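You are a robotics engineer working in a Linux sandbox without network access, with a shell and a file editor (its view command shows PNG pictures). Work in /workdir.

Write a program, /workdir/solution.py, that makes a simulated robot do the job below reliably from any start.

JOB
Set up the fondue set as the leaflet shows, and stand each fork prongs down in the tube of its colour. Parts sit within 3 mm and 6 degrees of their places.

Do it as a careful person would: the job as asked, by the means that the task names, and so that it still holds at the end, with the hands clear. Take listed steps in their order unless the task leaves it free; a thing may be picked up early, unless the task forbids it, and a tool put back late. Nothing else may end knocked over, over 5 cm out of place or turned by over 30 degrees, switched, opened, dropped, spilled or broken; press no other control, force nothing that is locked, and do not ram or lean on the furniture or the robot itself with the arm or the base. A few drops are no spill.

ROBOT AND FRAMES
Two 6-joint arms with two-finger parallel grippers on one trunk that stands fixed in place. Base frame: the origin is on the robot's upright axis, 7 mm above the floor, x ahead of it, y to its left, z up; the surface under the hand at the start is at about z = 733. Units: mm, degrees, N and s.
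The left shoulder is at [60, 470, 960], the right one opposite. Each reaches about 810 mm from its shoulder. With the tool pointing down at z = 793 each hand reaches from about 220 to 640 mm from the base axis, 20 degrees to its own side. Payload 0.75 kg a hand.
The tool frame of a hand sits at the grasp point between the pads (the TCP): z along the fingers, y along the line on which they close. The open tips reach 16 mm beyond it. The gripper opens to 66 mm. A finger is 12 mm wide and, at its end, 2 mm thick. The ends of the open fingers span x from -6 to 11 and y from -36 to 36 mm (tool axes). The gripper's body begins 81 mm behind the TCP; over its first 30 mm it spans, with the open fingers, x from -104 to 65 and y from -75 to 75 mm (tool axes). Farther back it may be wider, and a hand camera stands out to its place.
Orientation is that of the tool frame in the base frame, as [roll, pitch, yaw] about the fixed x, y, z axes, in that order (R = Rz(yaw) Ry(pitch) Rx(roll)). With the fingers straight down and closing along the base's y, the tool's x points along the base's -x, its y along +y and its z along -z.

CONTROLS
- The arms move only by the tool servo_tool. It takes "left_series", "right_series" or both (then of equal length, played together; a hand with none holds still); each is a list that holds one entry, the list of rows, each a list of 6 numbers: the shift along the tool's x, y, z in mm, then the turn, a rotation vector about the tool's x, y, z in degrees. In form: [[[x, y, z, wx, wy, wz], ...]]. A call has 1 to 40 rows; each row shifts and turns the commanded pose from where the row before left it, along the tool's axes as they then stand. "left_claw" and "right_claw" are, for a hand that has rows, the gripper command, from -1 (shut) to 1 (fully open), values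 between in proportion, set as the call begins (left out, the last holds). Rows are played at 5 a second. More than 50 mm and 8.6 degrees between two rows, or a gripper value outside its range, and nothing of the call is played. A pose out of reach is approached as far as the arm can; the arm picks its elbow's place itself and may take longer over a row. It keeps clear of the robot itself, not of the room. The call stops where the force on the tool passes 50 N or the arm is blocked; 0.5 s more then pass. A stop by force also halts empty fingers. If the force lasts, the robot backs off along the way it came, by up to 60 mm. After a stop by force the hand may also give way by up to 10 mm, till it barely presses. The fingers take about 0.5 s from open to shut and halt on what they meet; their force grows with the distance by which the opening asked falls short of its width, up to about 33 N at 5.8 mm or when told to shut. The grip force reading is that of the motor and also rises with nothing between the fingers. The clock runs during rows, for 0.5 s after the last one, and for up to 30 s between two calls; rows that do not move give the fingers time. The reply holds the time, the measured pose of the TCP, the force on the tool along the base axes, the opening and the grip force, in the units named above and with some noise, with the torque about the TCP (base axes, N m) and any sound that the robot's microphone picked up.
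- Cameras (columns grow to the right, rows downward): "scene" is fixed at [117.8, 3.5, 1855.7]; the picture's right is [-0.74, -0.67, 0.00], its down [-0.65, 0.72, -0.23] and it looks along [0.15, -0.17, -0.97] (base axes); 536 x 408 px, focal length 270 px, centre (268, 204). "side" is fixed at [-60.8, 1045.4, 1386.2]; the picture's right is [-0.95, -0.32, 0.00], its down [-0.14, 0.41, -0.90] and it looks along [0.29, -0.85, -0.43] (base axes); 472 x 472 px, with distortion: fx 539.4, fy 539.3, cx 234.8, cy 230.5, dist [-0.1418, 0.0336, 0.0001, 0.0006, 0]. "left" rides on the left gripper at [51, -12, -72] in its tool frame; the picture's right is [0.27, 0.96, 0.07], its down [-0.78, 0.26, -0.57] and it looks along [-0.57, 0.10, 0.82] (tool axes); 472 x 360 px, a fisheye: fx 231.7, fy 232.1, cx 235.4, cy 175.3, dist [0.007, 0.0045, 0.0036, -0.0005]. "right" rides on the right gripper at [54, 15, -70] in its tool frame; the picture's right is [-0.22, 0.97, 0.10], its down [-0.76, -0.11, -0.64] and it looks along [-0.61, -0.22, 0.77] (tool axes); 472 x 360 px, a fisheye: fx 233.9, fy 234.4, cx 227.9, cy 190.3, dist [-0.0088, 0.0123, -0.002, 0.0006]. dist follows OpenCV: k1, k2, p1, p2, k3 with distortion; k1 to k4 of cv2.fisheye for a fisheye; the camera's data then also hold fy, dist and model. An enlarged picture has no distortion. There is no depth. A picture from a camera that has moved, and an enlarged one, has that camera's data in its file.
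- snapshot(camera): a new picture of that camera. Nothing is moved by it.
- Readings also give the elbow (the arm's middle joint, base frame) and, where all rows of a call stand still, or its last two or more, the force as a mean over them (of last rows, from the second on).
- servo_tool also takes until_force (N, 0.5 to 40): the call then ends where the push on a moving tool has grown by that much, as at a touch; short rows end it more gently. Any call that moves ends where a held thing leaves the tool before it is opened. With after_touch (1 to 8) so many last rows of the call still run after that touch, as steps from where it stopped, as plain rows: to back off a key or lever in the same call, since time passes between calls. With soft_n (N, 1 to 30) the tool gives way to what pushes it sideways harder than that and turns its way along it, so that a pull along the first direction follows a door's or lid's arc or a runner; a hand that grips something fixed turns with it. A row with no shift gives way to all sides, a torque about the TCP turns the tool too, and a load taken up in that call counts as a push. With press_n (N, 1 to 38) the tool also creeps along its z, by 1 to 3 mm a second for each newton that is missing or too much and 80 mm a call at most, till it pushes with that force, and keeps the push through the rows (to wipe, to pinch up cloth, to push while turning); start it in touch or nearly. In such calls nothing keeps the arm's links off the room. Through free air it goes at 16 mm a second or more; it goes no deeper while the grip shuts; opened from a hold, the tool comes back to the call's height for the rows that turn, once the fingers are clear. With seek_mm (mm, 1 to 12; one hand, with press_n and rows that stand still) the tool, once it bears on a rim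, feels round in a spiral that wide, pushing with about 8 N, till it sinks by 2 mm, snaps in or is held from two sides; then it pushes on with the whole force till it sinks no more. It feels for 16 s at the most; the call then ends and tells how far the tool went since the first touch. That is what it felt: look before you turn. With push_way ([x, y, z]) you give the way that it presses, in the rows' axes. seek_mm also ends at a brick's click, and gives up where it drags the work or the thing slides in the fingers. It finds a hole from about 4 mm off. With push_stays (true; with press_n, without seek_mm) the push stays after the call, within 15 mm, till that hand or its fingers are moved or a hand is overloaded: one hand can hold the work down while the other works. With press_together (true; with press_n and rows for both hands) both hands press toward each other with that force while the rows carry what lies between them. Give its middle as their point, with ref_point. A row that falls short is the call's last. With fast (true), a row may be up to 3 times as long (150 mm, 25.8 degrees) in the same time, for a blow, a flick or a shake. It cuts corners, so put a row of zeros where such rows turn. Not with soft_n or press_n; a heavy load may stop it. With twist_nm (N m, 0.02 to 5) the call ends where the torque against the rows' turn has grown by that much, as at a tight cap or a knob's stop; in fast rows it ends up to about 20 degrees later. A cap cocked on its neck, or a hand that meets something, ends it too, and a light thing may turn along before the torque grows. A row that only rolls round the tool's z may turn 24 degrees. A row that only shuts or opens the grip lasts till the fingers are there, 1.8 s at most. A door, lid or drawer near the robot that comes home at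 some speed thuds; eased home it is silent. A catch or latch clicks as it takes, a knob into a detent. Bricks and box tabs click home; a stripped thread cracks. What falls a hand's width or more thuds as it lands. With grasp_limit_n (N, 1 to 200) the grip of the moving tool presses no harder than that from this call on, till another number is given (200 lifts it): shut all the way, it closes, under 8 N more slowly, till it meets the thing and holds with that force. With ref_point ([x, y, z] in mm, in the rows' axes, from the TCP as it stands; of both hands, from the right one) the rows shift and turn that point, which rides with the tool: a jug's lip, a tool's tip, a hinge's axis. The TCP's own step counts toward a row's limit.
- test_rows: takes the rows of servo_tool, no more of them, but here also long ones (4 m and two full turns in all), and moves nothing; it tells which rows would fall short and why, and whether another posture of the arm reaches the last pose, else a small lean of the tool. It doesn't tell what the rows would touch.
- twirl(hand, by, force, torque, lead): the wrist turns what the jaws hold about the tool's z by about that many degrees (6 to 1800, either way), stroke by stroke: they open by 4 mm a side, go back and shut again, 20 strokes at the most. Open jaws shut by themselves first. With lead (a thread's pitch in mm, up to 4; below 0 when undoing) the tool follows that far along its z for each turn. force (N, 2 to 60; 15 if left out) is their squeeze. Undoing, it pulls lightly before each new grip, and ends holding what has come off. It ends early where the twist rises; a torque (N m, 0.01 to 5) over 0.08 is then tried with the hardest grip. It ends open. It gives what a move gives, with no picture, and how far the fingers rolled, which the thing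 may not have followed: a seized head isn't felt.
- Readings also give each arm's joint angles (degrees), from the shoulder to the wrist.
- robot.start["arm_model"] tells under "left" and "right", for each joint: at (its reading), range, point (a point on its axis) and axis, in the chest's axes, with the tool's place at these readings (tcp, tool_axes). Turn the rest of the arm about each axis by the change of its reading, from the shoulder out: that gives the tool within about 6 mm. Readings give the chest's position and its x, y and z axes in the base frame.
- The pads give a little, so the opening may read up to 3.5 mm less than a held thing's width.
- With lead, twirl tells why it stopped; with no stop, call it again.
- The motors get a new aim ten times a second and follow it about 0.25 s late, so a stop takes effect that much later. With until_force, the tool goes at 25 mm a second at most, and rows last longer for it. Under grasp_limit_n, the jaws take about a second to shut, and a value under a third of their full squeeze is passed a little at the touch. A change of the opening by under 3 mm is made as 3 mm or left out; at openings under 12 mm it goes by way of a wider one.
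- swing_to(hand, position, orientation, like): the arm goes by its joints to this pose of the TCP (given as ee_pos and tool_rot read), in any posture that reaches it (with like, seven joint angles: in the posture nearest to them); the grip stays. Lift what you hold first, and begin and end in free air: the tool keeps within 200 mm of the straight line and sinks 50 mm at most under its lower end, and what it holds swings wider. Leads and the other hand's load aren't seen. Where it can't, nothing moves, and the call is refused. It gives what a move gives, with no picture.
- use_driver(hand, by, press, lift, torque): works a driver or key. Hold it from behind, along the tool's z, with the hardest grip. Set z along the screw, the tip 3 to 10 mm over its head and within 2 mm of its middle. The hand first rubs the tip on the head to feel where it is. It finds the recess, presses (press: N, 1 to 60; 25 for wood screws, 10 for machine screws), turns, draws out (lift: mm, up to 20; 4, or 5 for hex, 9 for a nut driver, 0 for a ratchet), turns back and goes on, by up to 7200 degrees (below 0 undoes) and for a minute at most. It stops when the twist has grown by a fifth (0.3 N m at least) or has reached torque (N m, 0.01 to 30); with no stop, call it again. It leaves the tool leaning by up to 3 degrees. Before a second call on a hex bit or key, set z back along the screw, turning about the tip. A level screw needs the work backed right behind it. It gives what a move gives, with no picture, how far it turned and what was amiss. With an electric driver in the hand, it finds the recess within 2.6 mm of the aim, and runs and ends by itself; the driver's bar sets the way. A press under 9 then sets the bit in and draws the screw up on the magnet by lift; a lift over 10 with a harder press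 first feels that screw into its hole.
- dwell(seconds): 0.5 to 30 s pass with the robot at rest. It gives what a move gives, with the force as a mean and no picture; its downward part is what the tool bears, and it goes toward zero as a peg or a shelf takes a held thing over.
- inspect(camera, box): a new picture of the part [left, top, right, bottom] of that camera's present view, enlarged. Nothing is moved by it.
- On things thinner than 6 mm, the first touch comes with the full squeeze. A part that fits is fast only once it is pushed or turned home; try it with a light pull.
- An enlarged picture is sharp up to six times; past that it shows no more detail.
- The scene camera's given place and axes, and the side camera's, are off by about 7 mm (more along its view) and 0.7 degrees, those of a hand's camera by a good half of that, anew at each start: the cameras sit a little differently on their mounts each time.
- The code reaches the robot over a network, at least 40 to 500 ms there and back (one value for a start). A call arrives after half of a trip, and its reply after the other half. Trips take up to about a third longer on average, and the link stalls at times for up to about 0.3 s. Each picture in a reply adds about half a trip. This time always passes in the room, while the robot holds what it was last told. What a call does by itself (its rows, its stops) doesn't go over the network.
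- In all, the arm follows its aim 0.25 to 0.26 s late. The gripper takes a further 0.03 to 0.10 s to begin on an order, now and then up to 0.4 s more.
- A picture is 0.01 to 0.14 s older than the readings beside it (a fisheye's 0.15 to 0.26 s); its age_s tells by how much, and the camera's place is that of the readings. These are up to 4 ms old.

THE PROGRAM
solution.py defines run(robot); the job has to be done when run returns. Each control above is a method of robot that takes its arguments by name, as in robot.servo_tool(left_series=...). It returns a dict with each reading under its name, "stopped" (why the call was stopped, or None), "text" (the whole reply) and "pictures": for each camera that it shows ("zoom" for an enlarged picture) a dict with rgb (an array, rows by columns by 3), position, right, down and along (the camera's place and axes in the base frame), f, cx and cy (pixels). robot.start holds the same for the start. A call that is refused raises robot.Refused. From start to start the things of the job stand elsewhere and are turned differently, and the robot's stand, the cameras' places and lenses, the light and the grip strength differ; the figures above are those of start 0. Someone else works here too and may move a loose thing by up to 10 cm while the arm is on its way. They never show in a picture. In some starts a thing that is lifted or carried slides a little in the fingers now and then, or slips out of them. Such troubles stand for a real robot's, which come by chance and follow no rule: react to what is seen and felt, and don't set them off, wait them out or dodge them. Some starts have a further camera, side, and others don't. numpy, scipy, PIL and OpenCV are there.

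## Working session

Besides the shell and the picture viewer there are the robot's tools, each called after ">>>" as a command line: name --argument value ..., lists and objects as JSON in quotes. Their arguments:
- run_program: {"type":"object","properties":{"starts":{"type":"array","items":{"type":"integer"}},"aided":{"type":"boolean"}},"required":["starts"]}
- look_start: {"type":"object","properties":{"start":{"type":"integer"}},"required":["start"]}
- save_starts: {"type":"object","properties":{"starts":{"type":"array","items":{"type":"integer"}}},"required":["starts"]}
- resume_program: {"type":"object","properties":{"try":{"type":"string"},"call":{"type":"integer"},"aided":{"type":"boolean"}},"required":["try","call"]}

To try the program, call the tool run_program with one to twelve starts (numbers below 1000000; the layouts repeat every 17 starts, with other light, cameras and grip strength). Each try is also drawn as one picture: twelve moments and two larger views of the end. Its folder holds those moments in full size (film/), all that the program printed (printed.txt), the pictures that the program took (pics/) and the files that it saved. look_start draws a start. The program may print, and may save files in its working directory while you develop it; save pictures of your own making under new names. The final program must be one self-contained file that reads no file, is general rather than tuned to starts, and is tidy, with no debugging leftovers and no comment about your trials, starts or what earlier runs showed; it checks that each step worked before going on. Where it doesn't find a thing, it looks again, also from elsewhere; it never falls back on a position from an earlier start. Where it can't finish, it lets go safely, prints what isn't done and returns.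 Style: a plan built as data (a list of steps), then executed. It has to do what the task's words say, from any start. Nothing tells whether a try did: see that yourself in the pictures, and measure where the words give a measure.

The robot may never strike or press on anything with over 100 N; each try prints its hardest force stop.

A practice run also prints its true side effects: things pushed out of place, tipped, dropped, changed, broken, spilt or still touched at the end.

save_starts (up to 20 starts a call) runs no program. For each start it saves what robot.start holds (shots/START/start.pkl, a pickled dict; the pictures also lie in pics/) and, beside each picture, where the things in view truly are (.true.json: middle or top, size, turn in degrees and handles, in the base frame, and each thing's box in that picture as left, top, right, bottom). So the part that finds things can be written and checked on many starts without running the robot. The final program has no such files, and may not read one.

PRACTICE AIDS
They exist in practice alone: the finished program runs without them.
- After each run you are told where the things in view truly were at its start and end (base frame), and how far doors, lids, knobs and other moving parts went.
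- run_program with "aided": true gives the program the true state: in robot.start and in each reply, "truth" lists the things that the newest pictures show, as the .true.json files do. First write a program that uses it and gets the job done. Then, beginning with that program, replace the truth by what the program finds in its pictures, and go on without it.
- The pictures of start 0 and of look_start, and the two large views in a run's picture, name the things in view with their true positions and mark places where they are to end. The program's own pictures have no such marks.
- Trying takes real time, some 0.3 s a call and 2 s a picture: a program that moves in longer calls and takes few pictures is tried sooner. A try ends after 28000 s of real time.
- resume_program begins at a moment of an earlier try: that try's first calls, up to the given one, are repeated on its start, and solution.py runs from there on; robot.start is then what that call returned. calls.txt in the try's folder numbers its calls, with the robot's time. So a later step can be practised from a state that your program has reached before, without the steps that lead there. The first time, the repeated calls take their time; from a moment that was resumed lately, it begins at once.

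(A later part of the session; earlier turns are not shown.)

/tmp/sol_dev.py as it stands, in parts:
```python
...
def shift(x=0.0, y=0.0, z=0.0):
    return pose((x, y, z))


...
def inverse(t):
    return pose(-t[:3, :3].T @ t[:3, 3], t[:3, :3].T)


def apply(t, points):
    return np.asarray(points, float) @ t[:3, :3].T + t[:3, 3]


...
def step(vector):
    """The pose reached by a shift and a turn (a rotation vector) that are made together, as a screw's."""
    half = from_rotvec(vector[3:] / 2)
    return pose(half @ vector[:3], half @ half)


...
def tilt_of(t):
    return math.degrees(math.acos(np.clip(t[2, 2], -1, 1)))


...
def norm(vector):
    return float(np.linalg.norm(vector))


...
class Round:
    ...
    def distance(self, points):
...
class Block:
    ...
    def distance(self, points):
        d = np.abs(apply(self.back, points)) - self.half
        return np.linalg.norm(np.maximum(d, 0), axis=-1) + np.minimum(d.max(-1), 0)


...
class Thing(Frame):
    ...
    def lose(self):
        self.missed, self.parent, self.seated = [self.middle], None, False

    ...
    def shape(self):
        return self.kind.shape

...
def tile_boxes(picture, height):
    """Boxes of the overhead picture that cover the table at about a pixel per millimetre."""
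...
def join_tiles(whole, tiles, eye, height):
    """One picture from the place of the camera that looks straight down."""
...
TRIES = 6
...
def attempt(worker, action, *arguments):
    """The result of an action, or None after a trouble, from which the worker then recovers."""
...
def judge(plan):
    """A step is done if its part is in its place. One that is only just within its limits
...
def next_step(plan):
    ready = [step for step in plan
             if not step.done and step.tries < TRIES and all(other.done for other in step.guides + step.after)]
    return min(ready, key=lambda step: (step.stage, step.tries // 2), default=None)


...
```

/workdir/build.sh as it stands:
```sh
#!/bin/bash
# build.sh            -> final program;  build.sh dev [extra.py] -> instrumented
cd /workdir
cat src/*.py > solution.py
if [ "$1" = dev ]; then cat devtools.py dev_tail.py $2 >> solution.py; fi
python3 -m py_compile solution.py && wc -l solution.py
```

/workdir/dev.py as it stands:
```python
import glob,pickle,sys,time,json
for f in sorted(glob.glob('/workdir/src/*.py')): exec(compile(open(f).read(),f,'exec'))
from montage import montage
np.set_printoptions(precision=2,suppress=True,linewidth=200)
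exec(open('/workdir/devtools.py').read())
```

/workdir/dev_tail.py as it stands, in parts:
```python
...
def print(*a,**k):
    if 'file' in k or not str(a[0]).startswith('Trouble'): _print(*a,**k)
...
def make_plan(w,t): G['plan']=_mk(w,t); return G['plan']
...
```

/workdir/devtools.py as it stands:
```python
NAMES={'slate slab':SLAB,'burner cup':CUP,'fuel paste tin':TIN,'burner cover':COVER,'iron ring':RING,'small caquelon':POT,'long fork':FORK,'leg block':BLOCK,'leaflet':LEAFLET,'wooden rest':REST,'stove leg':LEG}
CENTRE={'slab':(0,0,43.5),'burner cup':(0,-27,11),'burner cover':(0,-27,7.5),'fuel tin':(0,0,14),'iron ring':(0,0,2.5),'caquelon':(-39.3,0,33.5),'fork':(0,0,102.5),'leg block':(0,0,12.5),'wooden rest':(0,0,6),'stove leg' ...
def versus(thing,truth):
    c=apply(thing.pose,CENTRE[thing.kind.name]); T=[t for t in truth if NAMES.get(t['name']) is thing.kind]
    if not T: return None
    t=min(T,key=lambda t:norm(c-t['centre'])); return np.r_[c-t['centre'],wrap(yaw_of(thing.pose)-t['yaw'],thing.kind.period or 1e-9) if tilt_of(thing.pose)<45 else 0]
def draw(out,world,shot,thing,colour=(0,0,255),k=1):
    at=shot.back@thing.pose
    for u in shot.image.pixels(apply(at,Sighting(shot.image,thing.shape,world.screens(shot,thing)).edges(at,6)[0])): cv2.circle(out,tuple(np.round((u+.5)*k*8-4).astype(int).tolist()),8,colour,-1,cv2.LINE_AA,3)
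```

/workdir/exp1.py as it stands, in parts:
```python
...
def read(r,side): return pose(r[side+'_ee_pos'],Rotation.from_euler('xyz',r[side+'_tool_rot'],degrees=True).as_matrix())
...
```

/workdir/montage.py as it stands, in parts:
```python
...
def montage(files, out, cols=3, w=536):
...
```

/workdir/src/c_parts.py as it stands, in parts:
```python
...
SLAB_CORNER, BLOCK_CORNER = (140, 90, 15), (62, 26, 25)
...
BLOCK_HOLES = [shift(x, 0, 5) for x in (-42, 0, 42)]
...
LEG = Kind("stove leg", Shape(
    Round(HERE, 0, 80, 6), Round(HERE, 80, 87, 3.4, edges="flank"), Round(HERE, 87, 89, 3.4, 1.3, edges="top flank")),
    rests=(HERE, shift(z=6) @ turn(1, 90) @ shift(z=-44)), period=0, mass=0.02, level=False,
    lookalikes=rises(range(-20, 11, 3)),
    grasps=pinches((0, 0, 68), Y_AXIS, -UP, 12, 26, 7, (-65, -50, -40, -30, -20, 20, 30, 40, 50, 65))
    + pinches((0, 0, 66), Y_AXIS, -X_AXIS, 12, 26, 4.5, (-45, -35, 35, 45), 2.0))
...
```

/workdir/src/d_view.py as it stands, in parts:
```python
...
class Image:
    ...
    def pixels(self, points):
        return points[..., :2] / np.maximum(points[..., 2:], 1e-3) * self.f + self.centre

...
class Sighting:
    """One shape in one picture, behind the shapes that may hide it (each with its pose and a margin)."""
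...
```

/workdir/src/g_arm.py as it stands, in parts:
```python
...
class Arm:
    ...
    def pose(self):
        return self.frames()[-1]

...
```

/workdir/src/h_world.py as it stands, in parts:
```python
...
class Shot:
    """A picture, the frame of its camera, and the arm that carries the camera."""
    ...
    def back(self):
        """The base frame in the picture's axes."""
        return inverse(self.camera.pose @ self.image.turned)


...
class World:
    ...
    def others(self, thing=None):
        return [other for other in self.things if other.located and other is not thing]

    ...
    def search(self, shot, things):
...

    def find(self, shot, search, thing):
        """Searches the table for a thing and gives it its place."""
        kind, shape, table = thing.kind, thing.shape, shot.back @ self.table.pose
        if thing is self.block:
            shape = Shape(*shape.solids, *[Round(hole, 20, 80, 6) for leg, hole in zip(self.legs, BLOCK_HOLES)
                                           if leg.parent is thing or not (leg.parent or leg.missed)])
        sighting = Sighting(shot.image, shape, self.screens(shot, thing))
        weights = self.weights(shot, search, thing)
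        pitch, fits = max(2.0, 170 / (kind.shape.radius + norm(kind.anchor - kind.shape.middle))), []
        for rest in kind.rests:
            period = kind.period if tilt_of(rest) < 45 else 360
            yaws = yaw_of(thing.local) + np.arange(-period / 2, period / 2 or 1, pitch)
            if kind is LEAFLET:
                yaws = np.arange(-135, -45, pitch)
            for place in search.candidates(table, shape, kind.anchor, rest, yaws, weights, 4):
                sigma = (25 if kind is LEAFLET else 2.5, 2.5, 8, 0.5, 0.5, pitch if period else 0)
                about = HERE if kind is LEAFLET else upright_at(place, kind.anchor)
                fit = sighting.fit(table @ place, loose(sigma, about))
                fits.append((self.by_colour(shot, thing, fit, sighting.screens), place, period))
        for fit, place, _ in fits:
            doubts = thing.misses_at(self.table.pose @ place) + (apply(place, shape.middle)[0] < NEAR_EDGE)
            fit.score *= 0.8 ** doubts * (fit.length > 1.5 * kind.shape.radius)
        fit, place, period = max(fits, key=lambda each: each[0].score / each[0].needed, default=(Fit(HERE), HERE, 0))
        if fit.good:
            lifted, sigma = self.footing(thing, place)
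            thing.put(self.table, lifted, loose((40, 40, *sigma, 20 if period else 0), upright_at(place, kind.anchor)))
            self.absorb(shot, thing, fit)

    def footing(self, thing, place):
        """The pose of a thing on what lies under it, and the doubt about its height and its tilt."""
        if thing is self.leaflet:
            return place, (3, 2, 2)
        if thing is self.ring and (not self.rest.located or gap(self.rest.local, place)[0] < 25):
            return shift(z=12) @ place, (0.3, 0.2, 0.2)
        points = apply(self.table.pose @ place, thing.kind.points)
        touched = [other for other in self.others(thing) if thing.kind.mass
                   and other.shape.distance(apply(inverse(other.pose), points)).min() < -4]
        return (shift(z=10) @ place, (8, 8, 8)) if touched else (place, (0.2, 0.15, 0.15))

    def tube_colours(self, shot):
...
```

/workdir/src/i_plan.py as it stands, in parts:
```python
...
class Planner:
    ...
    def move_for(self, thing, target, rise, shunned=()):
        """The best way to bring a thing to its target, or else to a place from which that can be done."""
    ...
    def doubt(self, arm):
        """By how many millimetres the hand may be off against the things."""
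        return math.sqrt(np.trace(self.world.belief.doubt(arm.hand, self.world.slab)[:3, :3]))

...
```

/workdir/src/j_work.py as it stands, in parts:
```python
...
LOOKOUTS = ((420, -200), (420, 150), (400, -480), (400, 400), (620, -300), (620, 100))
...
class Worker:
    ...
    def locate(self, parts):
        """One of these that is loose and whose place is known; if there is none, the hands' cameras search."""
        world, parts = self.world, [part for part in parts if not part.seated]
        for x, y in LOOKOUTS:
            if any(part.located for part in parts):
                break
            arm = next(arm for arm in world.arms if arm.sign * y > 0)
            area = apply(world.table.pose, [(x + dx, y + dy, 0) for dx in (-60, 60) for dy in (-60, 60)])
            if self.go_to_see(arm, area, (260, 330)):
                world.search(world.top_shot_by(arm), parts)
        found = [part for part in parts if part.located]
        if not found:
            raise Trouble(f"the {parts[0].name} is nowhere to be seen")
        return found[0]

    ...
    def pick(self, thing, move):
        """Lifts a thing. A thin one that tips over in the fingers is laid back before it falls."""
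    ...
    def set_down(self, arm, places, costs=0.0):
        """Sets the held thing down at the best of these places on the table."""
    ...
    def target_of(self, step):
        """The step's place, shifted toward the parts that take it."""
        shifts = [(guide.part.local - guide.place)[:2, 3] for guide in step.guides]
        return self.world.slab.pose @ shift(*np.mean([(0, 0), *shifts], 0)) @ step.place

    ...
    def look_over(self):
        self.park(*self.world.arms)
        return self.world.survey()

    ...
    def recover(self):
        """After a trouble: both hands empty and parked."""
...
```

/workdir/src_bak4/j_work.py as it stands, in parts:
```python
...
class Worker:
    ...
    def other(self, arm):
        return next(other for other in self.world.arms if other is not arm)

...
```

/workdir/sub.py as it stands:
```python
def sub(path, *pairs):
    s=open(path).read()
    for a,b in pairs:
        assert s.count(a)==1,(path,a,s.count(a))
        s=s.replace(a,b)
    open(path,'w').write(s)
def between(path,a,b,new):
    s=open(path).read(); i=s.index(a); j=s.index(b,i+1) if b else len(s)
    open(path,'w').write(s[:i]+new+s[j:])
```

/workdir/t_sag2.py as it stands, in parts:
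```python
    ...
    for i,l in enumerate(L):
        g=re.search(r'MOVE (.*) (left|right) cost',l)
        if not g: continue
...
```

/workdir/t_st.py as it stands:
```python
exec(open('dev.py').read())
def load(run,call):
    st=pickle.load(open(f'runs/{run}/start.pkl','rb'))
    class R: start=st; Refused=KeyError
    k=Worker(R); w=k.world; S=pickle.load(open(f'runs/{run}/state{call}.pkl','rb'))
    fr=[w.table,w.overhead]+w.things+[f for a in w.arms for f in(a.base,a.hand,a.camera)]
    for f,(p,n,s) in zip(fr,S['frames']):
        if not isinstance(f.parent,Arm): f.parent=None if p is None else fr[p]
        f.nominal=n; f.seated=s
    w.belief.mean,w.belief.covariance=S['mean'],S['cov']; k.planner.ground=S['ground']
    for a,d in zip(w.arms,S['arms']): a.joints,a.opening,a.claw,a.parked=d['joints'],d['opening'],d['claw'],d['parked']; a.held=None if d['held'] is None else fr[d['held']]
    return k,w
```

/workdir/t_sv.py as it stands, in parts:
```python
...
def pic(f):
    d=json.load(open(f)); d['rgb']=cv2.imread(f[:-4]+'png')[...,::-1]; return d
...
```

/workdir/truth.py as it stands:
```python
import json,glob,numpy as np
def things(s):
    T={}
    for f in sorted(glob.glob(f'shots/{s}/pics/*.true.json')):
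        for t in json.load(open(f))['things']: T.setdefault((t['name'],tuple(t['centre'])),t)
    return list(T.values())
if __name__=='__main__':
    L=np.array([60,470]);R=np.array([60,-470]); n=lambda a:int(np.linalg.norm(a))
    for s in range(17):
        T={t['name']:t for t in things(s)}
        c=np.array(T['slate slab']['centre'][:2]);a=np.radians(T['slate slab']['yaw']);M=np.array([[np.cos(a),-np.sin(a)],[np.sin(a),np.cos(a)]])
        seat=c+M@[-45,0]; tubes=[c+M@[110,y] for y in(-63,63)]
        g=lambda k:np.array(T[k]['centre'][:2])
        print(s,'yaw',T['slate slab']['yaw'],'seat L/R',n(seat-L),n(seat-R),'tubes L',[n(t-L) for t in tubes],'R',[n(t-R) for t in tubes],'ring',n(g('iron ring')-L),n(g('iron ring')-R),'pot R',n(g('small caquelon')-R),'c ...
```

```bash
cd /workdir && python3 - <<'E'
from sub import sub
sub('src/h_world.py',
("""        weights = self.weights(shot, search, thing)
        pitch, fits = max(2.0, 170 / (kind.shape.radius + norm(kind.anchor - kind.shape.middle))), []
        for rest in kind.rests:
""","""        pitch, fits = max(2.0, 170 / (kind.shape.radius + norm(kind.anchor - kind.shape.middle))), []
        for rest, weights in self.rests(shot, search, thing):
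"""),
('''    def find(self, shot, search, thing):
''','''    def rests(self, shot, search, thing):
        """The ways in which a thing may lie, each with its weights. A leg may have dropped onto or into its block."""
        found = list(zip(thing.kind.rests, itertools.repeat(self.weights(shot, search, thing))))
        if thing.kind is LEG and self.block.located:
            over = (np.abs(apply(inverse(self.block.local), search.cells)) < BLOCK_CORNER).all(-1)
            found += [(shift(z=BLOCK_CORNER[2]) @ rest, over) for rest in LEG.rests] + [(BLOCK_HOLES[1], over)]
        return found

    def find(self, shot, search, thing):
'''))
sub('src/j_work.py',
("""        \"\"\"One of these that is loose and whose place is known; if there is none, the hands' cameras search.\"\"\"
        world, parts = self.world, [part for part in parts if not part.seated]
        for x, y in LOOKOUTS:
""","""        \"\"\"One of these that is loose and whose place is known. If there is none, the hands' cameras search,
        first where one was lost.\"\"\"
        world, parts = self.world, [part for part in parts if not part.seated]
        for x, y in (*(part.missed[0][:2] for part in parts if part.missed), *LOOKOUTS):
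"""),
("arm = next(arm for arm in world.arms if arm.sign * y > 0)","arm = max(world.arms, key=lambda arm: arm.sign * y)"))
E
cat > t_153.py <<'E'
__name__='x'
exec(open('t_sv.py').read()); exec(open('t_st.py').read().split('\n',1)[1])
d='runs/066_start153'; k,w=load('066_start153',263)
def survey_shot(w,d,n):
    sc=pic(f'{d}/pics/{n:03d}_scene.json'); m=len(tile_boxes(sc,733))
    return Shot(join_tiles(sc,[pic(f'{d}/pics/{n+1+i:03d}_zoom.json') for i in range(m)],w.overhead.pose,w.table.pose[2,3]),w.overhead)
r,l=w.arms; leg=r.held; leg.lose(); r.held=None; r.parked=l.parked=True
F=[]; f0=Sighting.fit
def fit(self,*a,**k): x=f0(self,*a,**k); F.append(x); return x
Sighting.fit=fit
ns=[int(os.path.basename(f)[:3]) for f in sorted(glob.glob(d+'/pics/*scene.json'))]; print(ns)
for n in ns[3:9]:
    shot=survey_shot(w,d,n); F.clear(); leg.parent=None; t=time.time(); w.search(shot,[leg])
    print(n,leg.located and (leg.middle,round(tilt_of(leg.pose)),np.sqrt(np.diag(w.belief.doubt(leg,w.block)))),'%.1fs'%(time.time()-t))
    for f in sorted(F,key=lambda f:-f.score)[:4]: P=inverse(shot.back)@f.at; print('    %.2f %d'%(f.score,f.length),apply(inverse(w.block.pose)@P,(0,0,0)),round(tilt_of(P)))
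E
python3 t_153.py
```

```text
[0, 4, 68, 139, 201, 270, 301, 345, 355, 414, 474, 501, 521, 544, 569, 695, 773, 836, 910]
139 (array([ 227.11, -524.04,  787.61]), 1, array([3.58, 4.04, 7.84, 2.49, 2.19, 0.33])) 3.2s
    0.74 103 [-42.19   0.08   4.86] 0
    0.60 126 [ 5.49 -1.12 25.77] 0
    0.55 139 [-28.33  -2.73  49.75] 0
    0.50 113 [-37.39  -0.96  25.14] 0
201 (array([ 249.63, -486.67,  798.42]), 0, array([0.32, 0.32, 0.27, 0.19, 0.19, 0.33])) 3.2s
    0.60 126 [ 5.35 -1.04 25.95] 0
    0.56 139 [-28.64  -2.83  50.03] 0
    0.48 104 [-43.01   0.22   5.59] 0
    0.46 131 [-37.32  -0.98  37.93] 0
270 (array([ 228.59, -522.49,  786.01]), 8, array([3.61, 4.1 , 7.75, 2.54, 2.21, 0.33])) 3.3s
    0.51 101 [-43.75   0.26   3.17] 0
    0.51 103 [47.3  -1.25 24.26] 0
    0.50 113 [-37.44  -0.98  25.54] 0
    0.47 101 [45.4  -0.93 23.7 ] 0
301 (array([ 229.73, -526.08,  787.64]), 1, array([3.48, 4.07, 7.83, 2.52, 2.16, 0.33])) 3.3s
    0.74 103 [-41.86  -3.36   6.23] 0
    0.74 112 [-36.32  -4.39  25.67] 0
    0.64 104 [47.08 -1.24 24.9 ] 1
    0.63 101 [45.87 -1.   23.58] 0
345 (array([ 229.38, -526.47,  787.46]), 1, array([3.48, 4.05, 7.84, 2.51, 2.16, 0.33])) 3.4s
    0.72 103 [-41.91  -3.34   6.35] 0
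    0.70 132 [-14.85 -69.01  -0.87] 0
    0.68 131 [-36.57  -4.4   25.71] 0
    0.64 104 [47.04 -1.23 24.99] 1
355 (array([ 229.33, -526.52,  787.41]), 1, array([3.48, 4.05, 7.85, 2.49, 2.15, 0.33])) 3.4s
    0.71 103 [-41.9   -3.34   6.39] 0
    0.71 112 [-36.33  -4.38  25.83] 0
    0.68 131 [-14.85 -69.03  -0.93] 0
    0.68 104 [47.1  -1.25 24.98] 1
```

```bash
cd /workdir && python3 - <<'E'
from sub import sub
sub('src/h_world.py',
("""            found += [(shift(z=BLOCK_CORNER[2]) @ rest, over) for rest in LEG.rests] + [(BLOCK_HOLES[1], over)]
""","""            found += [(BLOCK_HOLES[1], over), (shift(z=BLOCK_CORNER[2]) @ LEG.rests[1], over)]
"""),
("""            fit.score *= 0.8 ** doubts * (fit.length > 1.5 * kind.shape.radius)
""","""            twin = kind is LEG and any(other.kind is LEG for other in self.touched(thing, inverse(table) @ fit.at))
            fit.score *= 0.8 ** doubts * (fit.length > 1.5 * kind.shape.radius and not twin)
"""),
("""        points = apply(self.table.pose @ place, thing.kind.points)
        touched = [other for other in self.others(thing) if thing.kind.mass
                   and other.shape.distance(apply(inverse(other.pose), points)).min() < -4]
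        return (shift(z=10) @ place, (8, 8, 8)) if touched else (place, (0.2, 0.15, 0.15))
""","""        if thing.kind.mass and self.touched(thing, place):
            return shift(z=10) @ place, (8, 8, 8)
        return place, (0.2, 0.15, 0.15)

    def touched(self, thing, place):
        \"\"\"The things into which a thing would reach at this place on the table.\"\"\"
        points = apply(self.table.pose @ place, thing.kind.points)
        return [other for other in self.others(thing)
                if other.shape.distance(apply(inverse(other.pose), points)).min() < -4]
"""))
E
python3 t_153.py
```

```text
[0, 4, 68, 139, 201, 270, 301, 345, 355, 414, 474, 501, 521, 544, 569, 695, 773, 836, 910]
139 (array([ 227.11, -524.04,  787.61]), 1, array([3.58, 4.04, 7.84, 2.49, 2.19, 0.33])) 2.9s
    0.74 103 [-42.19   0.08   4.86] 0
    0.46 131 [-37.33  -0.99  38.08] 0
    0.38 141 [616.65 372.29   3.49] 90
    0.35 143 [606.66 366.38   5.4 ] 90
201 (array([ 228.92, -522.12,  786.  ]), 8, array([3.8 , 4.18, 7.74, 2.63, 2.35, 0.34])) 2.8s
    0.48 104 [-43.01   0.22   5.6 ] 0
    0.46 131 [-37.32  -0.98  37.94] 0
    0.41 86 [-24.46  20.2   13.66] 90
    0.36 137 [616.94 372.08   3.63] 90
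270 (array([ 268.74, -452.56,  788.68]), 0, array([3.59, 3.75, 7.88, 2.43, 2.33, 0.33])) 2.9s
    0.54 103 [47.32 -1.27 24.81] 0
    0.54 104 [-42.59   0.06   5.6 ] 0
    0.46 216 [605.93 365.78   6.3 ] 90
    0.38 130 [630.48 379.91   4.07] 90
301 (array([ 229.88, -525.85,  788.09]), 1, array([3.71, 4.15, 7.84, 2.61, 2.35, 0.33])) 2.8s
    0.68 103 [-41.75  -3.35   6.07] 0
    0.65 104 [47.04 -1.2  24.75] 1
    0.45 216 [606.22 365.83   6.95] 90
    0.37 182 [540.47 328.19   4.66] 90
345 (array([ 229.51, -526.2 ,  787.51]), 1, array([3.53, 4.09, 7.84, 2.54, 2.2 , 0.33])) 3.0s
    0.73 103 [-41.96  -3.33   6.24] 0
    0.70 132 [-14.92 -69.01  -1.  ] 0
    0.64 104 [47.02 -1.24 24.88] 1
    0.44 98 [14.48 -3.12  5.96] 0
355 (array([ 298.17, -537.95,  773.44]), 0, array([0.28, 0.33, 0.31, 0.18, 0.18, 0.33])) 3.0s
    0.72 132 [-14.93 -69.02  -0.84] 0
    0.71 103 [-41.96  -3.35   6.26] 0
    0.63 104 [47.05 -1.3  24.95] 1
    0.45 239 [544.92 328.14  13.37] 90
```

```bash
cd /workdir && grep -n "^SEEN" src/*.py; python3 - <<'E'
from sub import sub
sub('src/h_world.py',
("""            twin = kind is LEG and any(other.kind is LEG for other in self.touched(thing, inverse(table) @ fit.at))
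            fit.score *= 0.8 ** doubts * (fit.length > 1.5 * kind.shape.radius and not twin)
""","""            if kind is LEG:     # another leg or a fork's handle looks much the same
                doubts += 3 * any(not other.kind.level for other in self.touched(thing, inverse(table) @ fit.at, 2))
            fit.score *= 0.8 ** doubts * (fit.length > 1.5 * kind.shape.radius)
"""),
("self.touched(thing, place):\n","self.touched(thing, place, 4):\n"),
("""    def touched(self, thing, place):
        \"\"\"The things into which a thing would reach at this place on the table.\"\"\"""","""    def touched(self, thing, place, depth):
        \"\"\"The things into which a thing would reach so deep at this place on the table.\"\"\""""),
(".min() < -4]",".min() < -depth]"))
E
python3 t_153.py
```

```text
src/d_view.py:73:SEEN = 0.38         # the share of its edges by which a thing counts as seen
[0, 4, 68, 139, 201, 270, 301, 345, 355, 414, 474, 501, 521, 544, 569, 695, 773, 836, 910]
139 (array([ 227.11, -524.04,  787.61]), 1, array([3.58, 4.04, 7.84, 2.49, 2.19, 0.33])) 2.8s
    0.74 103 [-42.19   0.08   4.86] 0
    0.46 131 [-37.33  -0.99  38.08] 0
    0.38 141 [616.65 372.29   3.49] 90
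    0.35 143 [606.66 366.38   5.4 ] 90
201 (array([ 228.92, -522.12,  786.  ]), 8, array([3.8 , 4.18, 7.74, 2.63, 2.35, 0.34])) 2.8s
    0.48 104 [-43.01   0.22   5.6 ] 0
    0.46 131 [-37.32  -0.98  37.94] 0
    0.41 86 [-24.46  20.2   13.66] 90
    0.36 137 [616.94 372.08   3.63] 90
270 (array([ 228.21, -522.61,  786.59]), 6, array([3.54, 4.13, 7.77, 2.56, 2.17, 0.33])) 2.9s
    0.54 104 [-42.59   0.06   5.63] 0
    0.46 216 [605.93 365.78   6.31] 90
    0.35 153 [540.38 328.37   5.83] 90
    0.33 234 [42.93 29.92 36.97] 90
301 (array([ 229.23, -526.43,  787.46]), 1, array([3.47, 4.07, 7.85, 2.51, 2.15, 0.33])) 2.8s
    0.72 103 [-41.83  -3.37   6.55] 0
    0.47 233 [552.47 335.06   8.12] 90
    0.37 207 [ 23.86 -17.07  31.46] 90
    0.36 146 [605.7  365.5    6.64] 90
345 (array([ 229.04, -526.65,  787.25]), 1, array([3.46, 4.05, 7.84, 2.51, 2.15, 0.33])) 2.8s
    0.71 103 [-41.87  -3.38   6.6 ] 0
    0.70 131 [-14.74 -69.01  -0.65] 0
    0.46 239 [554.39 334.89  13.86] 90
    0.44 98 [14.62 -3.22  6.32] 0
355 (array([ 298.06, -537.86,  773.44]), 0, array([0.28, 0.34, 0.31, 0.18, 0.18, 0.33])) 3.0s
    0.70 132 [-14.76 -69.03  -0.64] 0
    0.59 103 [-42.16  -3.32   6.7 ] 0
    0.47 229 [552.48 334.75   8.41] 90
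    0.45 240 [603.41 361.58  20.52] 90
```

```bash
cd /workdir && cat > x_leg.py <<'E'

def experiment(robot):
    k=Worker(robot); w=k.world; tubes=next(filter(None, (attempt(k, k.prepare) for _ in range(TRIES))), None); plan=make_plan(w,tubes)[3:6]
    leg=w.legs[0]; move=k.planner.move_for(leg, k.target_of(plan[0]), 48); k.pick(leg,move)
    k.set_down(move.arm, w.block.pose@shift(-50,-15,25)@LEG.turns); k.recover(); leg.lose()
    w.legs[2].lose(); k.look_over()
    while step := next_step(plan):
        step.tries += 1
        attempt(k, k.install, step); attempt(k, k.look_over); judge(plan)
    print([s.done for s in plan],[s.tries for s in plan])
E
./build.sh dev x_leg.py
```

```text
2706 solution.py
```

>>> run_program --starts '[147,153,155]' --aided true

```text
start 147: the program ran to its end; ended at 618 s after 378 calls; force stops 0; side effects: none; picture: runs/067_start147/film.png
truly, at the start (base frame, mm): slate slab middle [603.0, -80.0, 782.0], turned -89.0 degrees; burner cup middle [427.0, -173.0, 749.0], turned 102.0 degrees; fuel paste tin middle [283.0, -184.0, 752.0], turned -94.0 degrees; burner cover middle [373.0, -43.0, 746.0], turned -12.0 degrees; stove leg middle [371.0, -355.0, 788.0], turned -54.0 degrees; stove leg middle [389.0, -393.0, 788.0], turned 44.0 degrees; stove leg middle [408.0, -430.0, 788.0], turned 103.0 degrees; iron ring middle [548.0, 250.0, 753.0], turned -65.0 degrees; small caquelon middle [583.0, -382.0, 772.0], turned 50.0 degrees; long fork middle [366.0, 249.0, 744.0], turned -98.0 degrees; long fork middle [268.0, 284.0, 744.0], turned 96.0 degrees; long fork middle [309.0, 263.0, 744.0], turned -81.0 degrees; long fork middle [422.0, 274.0, 744.0], turned 93.0 degrees; leg block middle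 [389.0, -393.0, 751.0], turned -64.0 degrees; wooden rest middle [551.0, 253.0, 744.0], turned -85.0 degrees
truly, at the end (base frame, mm): slate slab middle [603.0, -80.0, 782.0], turned -89.0 degrees; burner cup middle [427.0, -173.0, 749.0], turned 102.0 degrees; fuel paste tin middle [283.0, -184.0, 752.0], turned -94.0 degrees; burner cover middle [373.0, -43.0, 746.0], turned -12.0 degrees; stove leg middle [668.0, -34.0, 800.0], turned 28.0 degrees; stove leg middle [569.0, 22.0, 800.0], turned -40.0 degrees; stove leg middle [403.0, -430.0, 788.0], turned 101.0 degrees; iron ring middle [548.0, 250.0, 753.0], turned -65.0 degrees; small caquelon middle [583.0, -382.0, 772.0], turned 50.0 degrees; long fork middle [366.0, 249.0, 744.0], turned -98.0 degrees; long fork middle [268.0, 284.0, 744.0], turned 96.0 degrees; long fork middle [309.0, 263.0, 744.0], turned -81.0 degrees; long fork middle [422.0, 274.0, 744.0], turned 93.0 degrees
[True, True, False] [2, 1, 6]

start 153: the program ran to its end; ended at 458 s after 274 calls; force stops 0; side effects: none; picture: runs/067_start153/film.png
truly, at the start (base frame, mm): slate slab middle [469.0, -141.0, 777.0], turned 60.0 degrees; burner cup middle [236.0, -132.0, 744.0], turned -96.0 degrees; fuel paste tin middle [240.0, -341.0, 747.0], turned -70.0 degrees; burner cover middle [274.0, 34.0, 741.0], turned 176.0 degrees; stove leg middle [264.0, -453.0, 783.0], turned -73.0 degrees; stove leg middle [243.0, -489.0, 783.0], turned 43.0 degrees; stove leg middle [222.0, -525.0, 783.0], turned 84.0 degrees; iron ring middle [460.0, 202.0, 748.0], turned 83.0 degrees; small caquelon middle [485.0, -463.0, 767.0], turned -136.0 degrees; long fork middle [279.0, 237.0, 739.0], turned -88.0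 degrees; long fork middle [228.0, 217.0, 739.0], turned -88.0 degrees; long fork middle [347.0, 163.0, 739.0], turned -92.0 degrees; long fork middle [311.0, 220.0, 739.0], turned -95.0 degrees; wooden rest middle [464.0, 202.0, 739.0], turned -111.0 degrees; leg block middle [243.0, -489.0, 746.0], turned -120.0 degrees; leaflet middle [758.0, -66.0, 866.0], turned -94.0 degrees
truly, at the end (base frame, mm): slate slab middle [469.0, -140.0, 777.0], turned 60.0 degrees; burner cup middle [236.0, -132.0, 744.0], turned -96.0 degrees; fuel paste tin middle [240.0, -341.0, 747.0], turned -70.0 degrees; burner cover middle [274.0, 34.0, 741.0], turned 176.0 degrees; stove leg middle [447.0, -245.0, 795.0], turned -163.0 degrees; stove leg middle [389.0, -146.0, 795.0], turned 54.0 degrees; stove leg middle [504.0, -146.0, 795.0], turned -104.0 degrees; iron ring middle [460.0, 202.0, 748.0], turned 83.0 degrees; small caquelon middle [485.0, -463.0, 767.0], turned -136.0 degrees; long fork middle [279.0, 237.0, 739.0], turned -88.0 degrees; long fork middle [228.0, 217.0, 739.0], turned -88.0 degrees; long fork middle [347.0, 163.0, 739.0], turned -92.0 degrees; long fork middle [311.0, 220.0, 739.0], turned -95.0 degrees; leg block middle [243.0, -489.0, 746.0], turned -121.0 degrees
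[True, True, True] [1, 1, 1]

start 155: the program ran to its end; ended at 441 s after 256 calls; force stops 0; side effects: none; picture: runs/067_start155/film.png
truly, at the start (base frame, mm): slate slab middle [560.0, -86.0, 777.0], turned -77.0 degrees; burner cup middle [345.0, -143.0, 744.0], turned -177.0 degrees; fuel paste tin middle [405.0, -233.0, 747.0], turned -73.0 degrees; burner cover middle [353.0, 48.0, 741.0], turned -29.0 degrees; stove leg middle [435.0, -406.0, 783.0], turned -150.0 degrees; stove leg middle [425.0, -447.0, 783.0], turned -45.0 degrees; stove leg middle [415.0, -487.0, 783.0], turned 27.0 degrees; iron ring middle [544.0, 169.0, 748.0], turned -54.0 degrees; small caquelon middle [642.0, -370.0, 767.0], turned -102.0 degrees; long fork middle [326.0, 221.0, 739.0], turned 84.0 degrees; long fork middle [281.0, 134.0, 739.0], turned 90.0 degrees; long fork middle [374.0, 223.0, 739.0], turned 96.0 degrees; long fork middle [441.0, 231.0, 739.0], turned 79.0 degrees; leg block middle [425.0, -447.0, 746.0], turned -104.0 degrees; wooden rest middle [541.0, 173.0, 739.0], turned -89.0 degrees
truly, at the end (base frame, mm): slate slab middle [560.0, -85.0, 777.0], turned -77.0 degrees; burner cup middle [345.0, -143.0, 744.0], turned -177.0 degrees; fuel paste tin middle [405.0, -233.0, 747.0], turned -73.0 degrees; burner cover middle [353.0, 48.0, 741.0], turned -29.0 degrees; stove leg middle [530.0, -104.0, 795.0], turned -62.0 degrees; stove leg middle [505.0, 7.0, 795.0], turned -63.0 degrees; stove leg middle [615.0, -27.0, 795.0], turned -65.0 degrees; iron ring middle [544.0, 169.0, 748.0], turned -54.0 degrees; small caquelon middle [642.0, -370.0, 767.0], turned -102.0 degrees; long fork middle [326.0, 221.0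, 739.0], turned 84.0 degrees; long fork middle [281.0, 134.0, 739.0], turned 90.0 degrees; long fork middle [374.0, 223.0, 739.0], turned 96.0 degrees; long fork middle [441.0, 231.0, 739.0], turned 79.0 degrees; leg block middle [425.0, -447.0, 746.0], turned -104.0 degrees
[True, True, True] [1, 1, 1]
```

```bash
cd /workdir && grep -n -i "mount\|calib" runs/067_start*/log.txt | cut -c1-220; grep -n "TROUBLE\|find stove\|survey\|MOVE \|DONE" runs/067_start147/log.txt | sed -E 's/slab 0.*rest [0-9./]+,//; s/cove.*blue [0-9./]+//' | cut -c1-200
```

```text
runs/067_start147/log.txt:20:   48 #23 NOMOUNT [0. 0. 0. 0. 0. 0.]
runs/067_start147/log.txt:27:   71 #46 mount [ 2.  -0.3 -3.8  0.1  0.1 -0.2]
runs/067_start147/log.txt:33:   95 #55 calib right off [ 0.4  0.3 -0.  -1.3  3.1  0.3] base [ 1.1  5.  -0.8 -0.1 -0.   0. ] cam [ 1.9 -0.5 -3.9 -0.1  0.2 -0.2] sd [0.1 0.1 0.2 0.1 0.1 0.1]
runs/067_start147/log.txt:39:  119 #67 mount [-2.1  2.2 -1.   0.3  0.1  0.1]
runs/067_start147/log.txt:45:  139 #75 calib left off [ 0.3  0.3 -0.3 -0.9  1.7  1.5] base [-3.5  3.8 -0.4  0.1 -0.1  0. ] cam [-2.2  2.  -1.   0.1  0.1  0.1] sd [0.2 0.1 0.2 0.1 0.1 0.1]
runs/067_start153/log.txt:20:   49 #23 mount [ 3.1  3.5  0.2  0.4 -0.4 -0.1]
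runs/067_start153/log.txt:26:   69 #31 calib right off [ 0.2 -0.5 -0.3  0.9  1.8  1.7] base [ 6.6 -1.8 -0.8 -0.   0.3  0. ] cam [ 2.9  3.2  0.3  0.2 -0.3 -0. ] sd [0.2 0.2 0.2 0.1 0.1 0.1]
runs/067_start153/log.txt:32:   94 #43 mount [ 3.4 -0.6  1.7  0.   0.1  0. ]
runs/067_start153/log.txt:38:  113 #51 calib left off [-0.9  0.3  0.5  3.8  0.6 -1.2] base [-0.7 -4.  -0.   0.3 -0.5 -0. ] cam [ 3.2 -0.5  1.7  0.2  0.3  0. ] sd [0.2 0.2 0.2 0.1 0.1 0.1]
runs/067_start155/log.txt:21:   47 #22 mount [-1.  -1.5 -2.6  0.   0.4  0. ]
runs/067_start155/log.txt:27:   64 #30 calib right off [-1.1 -0.5  0.6  2.6  1.8  0.9] base [ 4.1 -5.2 -0.1  0.1  0.2 -0. ] cam [-0.7 -1.3 -2.3  0.2  0.2 -0. ] sd [0.2 0.2 0.3 0.1 0.1 0.2]
runs/067_start155/log.txt:33:   88 #42 mount [-0.  -1.  -5.7  0.2 -0.3 -0.1]
runs/067_start155/log.txt:39:  108 #50 calib left off [ 0.   0.2 -0.3 -0.4  2.2  1.6] base [ 3.6 -2.8  0.3  0.   0.   0. ] cam [-0.3 -0.9 -5.7  0.2 -0.1 -0.1] sd [0.2 0.2 0.3 0.1 0.1 0.1]
14:    6 #12 survey 
46:  146 #86 survey  bloc 0.63/538, , leg 0.71/102, leg 0.69/103 MOVED 0.5 0.3, leg 0.67/105
47:  146 #86 MOVE stove leg right cost 18.9 grasp 0 final  real 140
83:  204 #126 find stove leg (array([ 344.5, -351.2,  789.4]), 5, 'true [ 268.6 -252.7   69.5] yaw 36 tilt 0 belief-true [  2.5  -0.2 -11.5]')
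84:  204 #126 find stove leg (array([ 376.6, -342.8,  791.1]), 1, 'true [ 268.6 -252.7   69.5] yaw 36 tilt 0 belief-true [-5.8 32.2 -9.7]')
85:  204 #126 survey  bloc 0.61/539, , leg 0.68/103
86:  204 #126 MOVE stove leg right cost 20.3 grasp 21 final  real 193
178:  304 #187 DONE stove leg error 0.29 [ -0.1   2.   -0.2   0.6   0.2 -74.9] true [-44.9  65.8  61.5] yaw 117 tilt 0 belief-true [ 0.8  1.4 -0.2]
179:  320 #199 find stove leg (array([ 377.4, -342.8,  791.5]), 0, 'true [ 309.2 -219.4   49.5] yaw 133 tilt 0 belief-true [-46.7  -0.8  10.4]')
180:  320 #199 survey  bloc 0.66/539, , leg* 0.55/87, leg 0.69/103, leg 0.35/125
181:  320 #199 MOVE stove leg right cost 5.8 grasp 19 final  real 293
245:  399 #241 DONE stove leg error 0.04 [ -0.2  -0.2  -0.6  -0.2  -0.2 104.9] true [-102.6  -32.2   61.5] yaw 49 tilt 0 belief-true [ 0.2 -1.1 -0.6]
246:  415 #253 survey  bloc 0.62/539, , leg* 0.53/87, leg* 0.68/92, leg 0.42/105 MOVED 1.5 0.6
247:  415 #253 MOVE stove leg right cost 0.6 grasp 3 final  real 378
253:  429 #257 TROUBLE the stove leg isn't where it was
254:  436 #268 survey  bloc 0.63/539, , leg* 0.53/87, leg* 0.67/92, leg 0.43/103
255:  436 #268 MOVE stove leg right cost 0.6 grasp 13 final  real 397
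261:  450 #272 TROUBLE the stove leg isn't where it was
262:  457 #283 find stove leg (array([ 395.2, -376.7,  792.8]), 3, 'true [ 346.5 -206.1   49.5] yaw -170 tilt 7 belief-true [-49.5   3.   11. ]')
263:  457 #283 survey  bloc 0.63/539, , leg* 0.68/92 MOVED 8.7 0.4, leg* 0.65/93, leg 0.43/103
268:  474 #286 DONE stove leg error 0.05 [ -0.3   0.1  -0.2   0.3   0.2 -74.9] true [-44.9  65.8  61.5] yaw 117 tilt 0 belief-true [-0.3  0.3 -0.2]
269:  481 #297 find stove leg (array([ 395.4, -376.7,  792.5]), 3, 'true [ 346.5 -206.1   49.5] yaw -170 tilt 7 belief-true [-49.6   3.2  10.8]')
270:  481 #297 survey  bloc 0.62/531, , leg* 0.61/85, leg* 0.67/93, leg 0.31/135
271:  481 #297 MOVE stove leg right cost 0.9 grasp 4 final  real 440
277:  497 #301 TROUBLE the stove leg isn't where it was
278:  504 #312 find stove leg NOT FOUND
279:  504 #312 survey  bloc 0.62/531, , leg* 0.61/85, leg* 0.67/93, leg 0.31/132
281:  518 #318 find stove leg NOT FOUND
283:  526 #324 find stove leg (array([501.1,  -6.5, 751.6]), 91, 'true [-102.6  -32.2   61.5] yaw 49 tilt 0 belief-true [ 26.7 -61.1 -46.5]')
284:  534 #325 MOVE stove leg left cost 20.6 grasp 20 [268.8   3.  777.2]  real 488
290:  548 #329 TROUBLE the stove leg isn't where it was
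291:  556 #340 survey  bloc 0.62/539, , leg* 0.61/85, leg* 0.68/93, leg 0.47/92
292:  556 #340 MOVE stove leg left cost 22.1 grasp 20 [268.8   3.  777.2]  real 513
298:  577 #344 TROUBLE the stove leg isn't where it was
299:  586 #355 find stove leg NOT FOUND
300:  586 #355 survey  bloc 0.62/539, , leg* 0.61/85, leg* 0.67/93, leg 0.49/92
302:  599 #361 find stove leg NOT FOUND
304:  608 #367 find stove leg (array([500.7,  -3.7, 750.8]), 91, 'true [-102.6  -32.2   61.5] yaw 49 tilt 0 belief-true [ 24.  -61.5 -47.4]')
305:  615 #368 TROUBLE there is no way to grip the stove leg and to put it in its place
306:  615 #378 find stove leg NOT FOUND
307:  615 #378 survey  bloc 0.62/539, , leg* 0.61/85, leg* 0.67/93, leg 0.50/93
```

```bash
cd /workdir && cat > t_147.py <<'E'
__name__='x'
exec(open('t_sv.py').read()); exec(open('t_st.py').read().split('\n',1)[1])
d='runs/067_start147'; k,w=load('067_start147',257)
def survey_shot(w,d,n):
    sc=pic(f'{d}/pics/{n:03d}_scene.json'); m=len(tile_boxes(sc,w.table.pose[2,3]))
    return Shot(join_tiles(sc,[pic(f'{d}/pics/{n+1+i:03d}_zoom.json') for i in range(m)],w.overhead.pose,w.table.pose[2,3]),w.overhead)
r,l=w.arms; leg=w.legs[2]; leg.parent=None; leg.missed=[np.zeros(3)]; r.held=None; r.parked=l.parked=True
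F=[]; f0=Sighting.fit
def fit(self,*a,**k): x=f0(self,*a,**k); F.append((x,x.score,a[0])); return x
Sighting.fit=fit
ns=[int(os.path.basename(f)[:3]) for f in sorted(glob.glob(d+'/pics/*scene.json'))]; print(ns); ims=[]
for n in ns[2:8]:
    shot=survey_shot(w,d,n); F.clear(); leg.parent=None; t=time.time(); w.search(shot,[leg])
    print(n,leg.located and (leg.middle,round(tilt_of(leg.pose))),'%.1fs'%(time.time()-t))
    B=inverse(w.block.pose)@inverse(shot.back)
    for f,s,a in F[8:12]: P=B@f.at; print('    %.2f %.2f %d'%(s,f.score,f.length),(B@a)[:3,3],P[:3,3],round(tilt_of(P)))
    x,y=shot.image.pixels((shot.back@w.block.pose)[:3,3]).astype(int); ims.append(cv2.resize(shot.image.rgb[y-90:y+110,x-110:x+90,::-1],None,fx=2,fy=2))
montage(ims,'m.png',3,400)
E
python3 t_147.py
```

```text
[0, 4, 31, 93, 138, 218, 276, 291, 306, 320, 335, 364, 380, 403]
31 (array([ 383.33, -387.55,  791.32]), 3) 3.1s
    0.41 0.41 104 [-42.54   0.98   5.35] [-41.8   -2.06  12.39] 0
    0.55 0.55 103 [-0.49  0.42  5.26] [-0.26  0.19  5.95] 0
    0.55 0.55 109 [14.65  8.59  5.26] [-0.26  2.41 12.54] 0
    0.11 0.11 103 [32.54  8.73  5.22] [33.74  8.36  7.78] 0
93 (array([ 382.63, -388.3 ,  791.59]), 1) 2.9s
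    0.40 0.40 104 [-42.54   0.98   5.34] [-41.84  -2.1   12.49] 0
    0.49 0.49 105 [-0.49  0.42  5.26] [ 0.37 -1.11  8.16] 0
    0.41 0.41 107 [41.55 -0.14  5.18] [43.05 -2.3  11.19] 0
    0.55 0.55 140 [-3.31 17.39  5.32] [-2.07  8.37 31.17] 1
138 (array([ 342.93, -352.3 ,  790.51]), 1) 2.9s
    0.42 0.42 100 [-43.56  17.07   5.4 ] [-43.89  16.64   6.38] 0
    0.73 0.73 104 [-50.42 -19.66   5.3 ] [-50.45 -19.61   4.09] 0
    0.50 0.50 105 [-0.49  0.41  5.27] [ 0.45 -1.31  8.04] 0
    0.49 0.49 107 [42.43  1.65  5.19] [42.37 -0.5   8.16] 0
218 (array([ 382.68, -388.27,  791.31]), 1) 2.9s
    0.44 0.44 100 [-43.56  17.07   5.39] [-43.89  16.69   6.32] 0
    0.49 0.49 105 [-0.49  0.42  5.26] [ 0.39 -1.2   8.1 ] 0
    0.47 0.47 105 [41.55 -0.14  5.18] [42.66 -1.19  6.29] 0
    0.52 0.52 140 [-3.31 17.39  5.32] [-2.09  8.44 31.08] 1
276 (array([ 376.84, -343.24,  791.51]), 1) 2.8s
    0.41 0.41 101 [-4.19 15.58  5.31] [-3.93 15.83  5.41] 0
    0.45 0.45 100 [-43.56  17.06   5.39] [-43.75  16.55   6.38] 0
    0.42 0.42 105 [38.03 -7.34  5.16] [40.35 -6.53  5.1 ] 1
    0.28 0.28 102 [36.06 15.9   5.23] [35.71 15.91  6.33] 0
291 (array([ 376.84, -343.01,  791.56]), 1) 2.7s
    0.41 0.41 101 [-4.19 15.58  5.31] [-3.93 15.83  5.42] 0
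    0.45 0.45 100 [-43.56  17.06   5.39] [-43.75  16.55   6.43] 0
    0.43 0.43 105 [38.03 -7.34  5.16] [40.4  -6.46  4.94] 1
    0.29 0.29 102 [36.06 15.9   5.23] [35.71 15.94  5.94] 0
```

View /workdir/m.png

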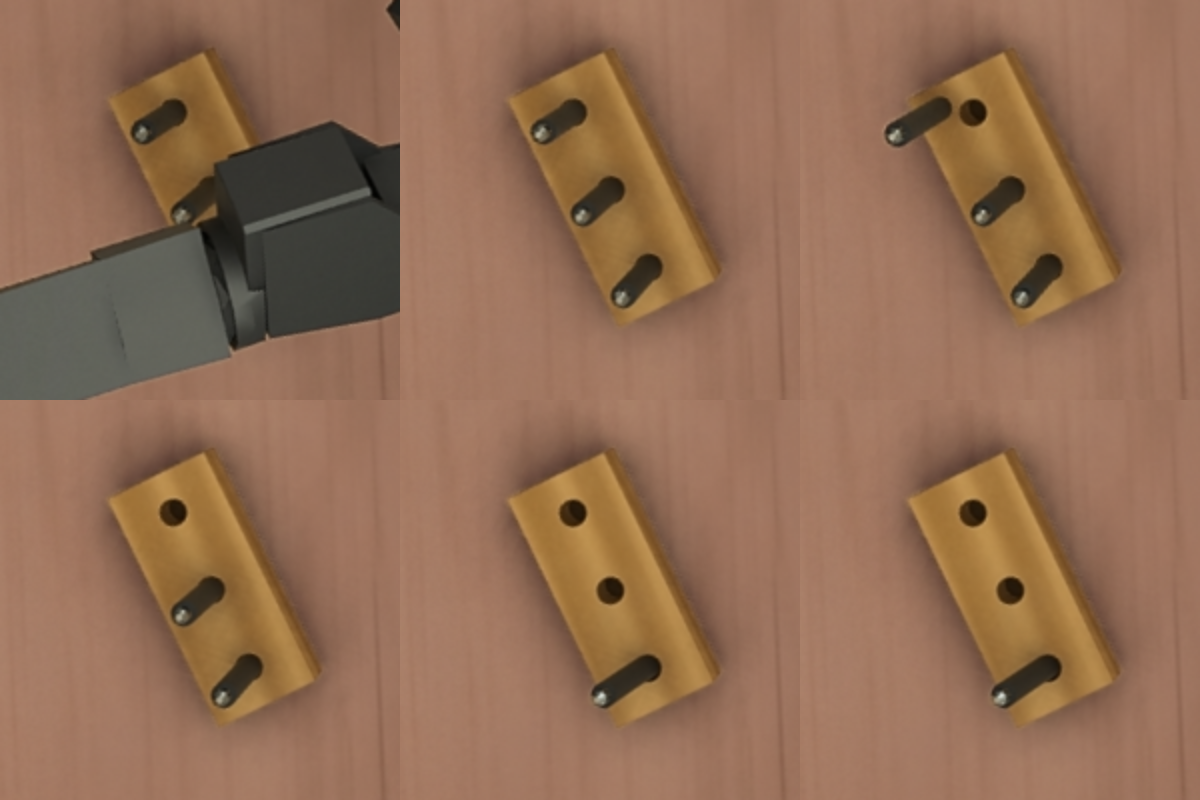

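```bash
cd /workdir && for f in runs/0[3-6]*_start*/log.txt; do grep -A3 "find stove leg (" $f | grep -E "find stove leg \(|survey" | sed -E 's/slab 0.*(blue\*? [0-9./]+)//; s/true \[[^]]*\] yaw -?[0-9]+//' | cut -c1-170 | sed "s|^|${f:5:13} |"; done | grep -v "06[67]_start1[45][37]" | head -50
```

```text
036_start45/l   429 #281 find stove leg (array([ 362. , -354.6,  776.6]), 0, ' tilt 0 belief-true [ 2.5  2.4 -5.6]')
036_start45/l   429 #281 survey , leg 0.01/69, leg 0.02/76, leg 0.00/80
036_start45/l   565 #370 find stove leg (array([ 402.1, -429.7,  776.3]), 0, ' tilt 0 belief-true [ 3.2  2.9 -3.9]')
036_start45/l   565 #370 survey , leg* 0.77/122, leg 0.01/76, leg 0.00/78
036_start45/l   718 #486 find stove leg (array([ 383.1, -391.9,  775.9]), 0, ' tilt 0 belief-true [ 2.2  3.  -3.4]')
036_start45/l   718 #486 survey , leg* 0.74/122, leg* 0.73/125, leg 0.01/81
067_start155/   173 #97 find stove leg (array([ 423.9, -505.3,  787.3]), 1, ' tilt 0 belief-true [  3.6   1.7 -10.2]')
067_start155/   173 #97 find stove leg (array([ 428.2, -409. ,  787.4]), 2, ' tilt 0 belief-true [-0.7 -1.9  9.7]')
067_start155/   173 #97 survey , leg 0.73/88
```

```bash
cd /workdir && ls x_*.py; grep -h "find stove leg (" runs/0[0-2]*_start*/log.txt | cut -c1-170 | head; echo; for f in runs/0[3-6]*_start*/log.txt; do grep -B400 "left the tool" $f | grep -E "MOVE |left the tool" | grep -B1 "left the tool" | grep "MOVE " | awk -v f=${f:5:12} '{print f,$4,$5}'; done | awk '{print $2,$3}' | sed -E 's/ (left|right)//; s/(red|blue|green|yellow) //' | sort | uniq -c
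```

```text
x_8.py
x_carry.py
x_carry2.py
x_cock.py
x_ctl.py
x_drag.py
x_flat.py
x_force.py
x_fork.py
x_inj.py
x_keep.py
x_leg.py
x_modes.py
x_mount.py
x_pot.py
x_probe.py
x_ring.py
x_ring2.py
x_str.py
x_sync.py
x_tip.py
x_views.py
  642 #479 find stove leg (array([ 337.4, -350.8,  736.7]), 90, 'true [194.1 271.5   5.5] yaw 47 tilt 90 belief-true [-2.   2.3 -0.2]')
  759 #548 find stove leg (array([ 749.3, -159.7,  740.5]), 90, 'true [-45.4  65.1  62.5] yaw -63 tilt 0 belief-true [149.5 122.4 -56.8]')

     12 burner cover
      2 burner cup
      1 fork
     34 iron ring
      1 stove leg
```

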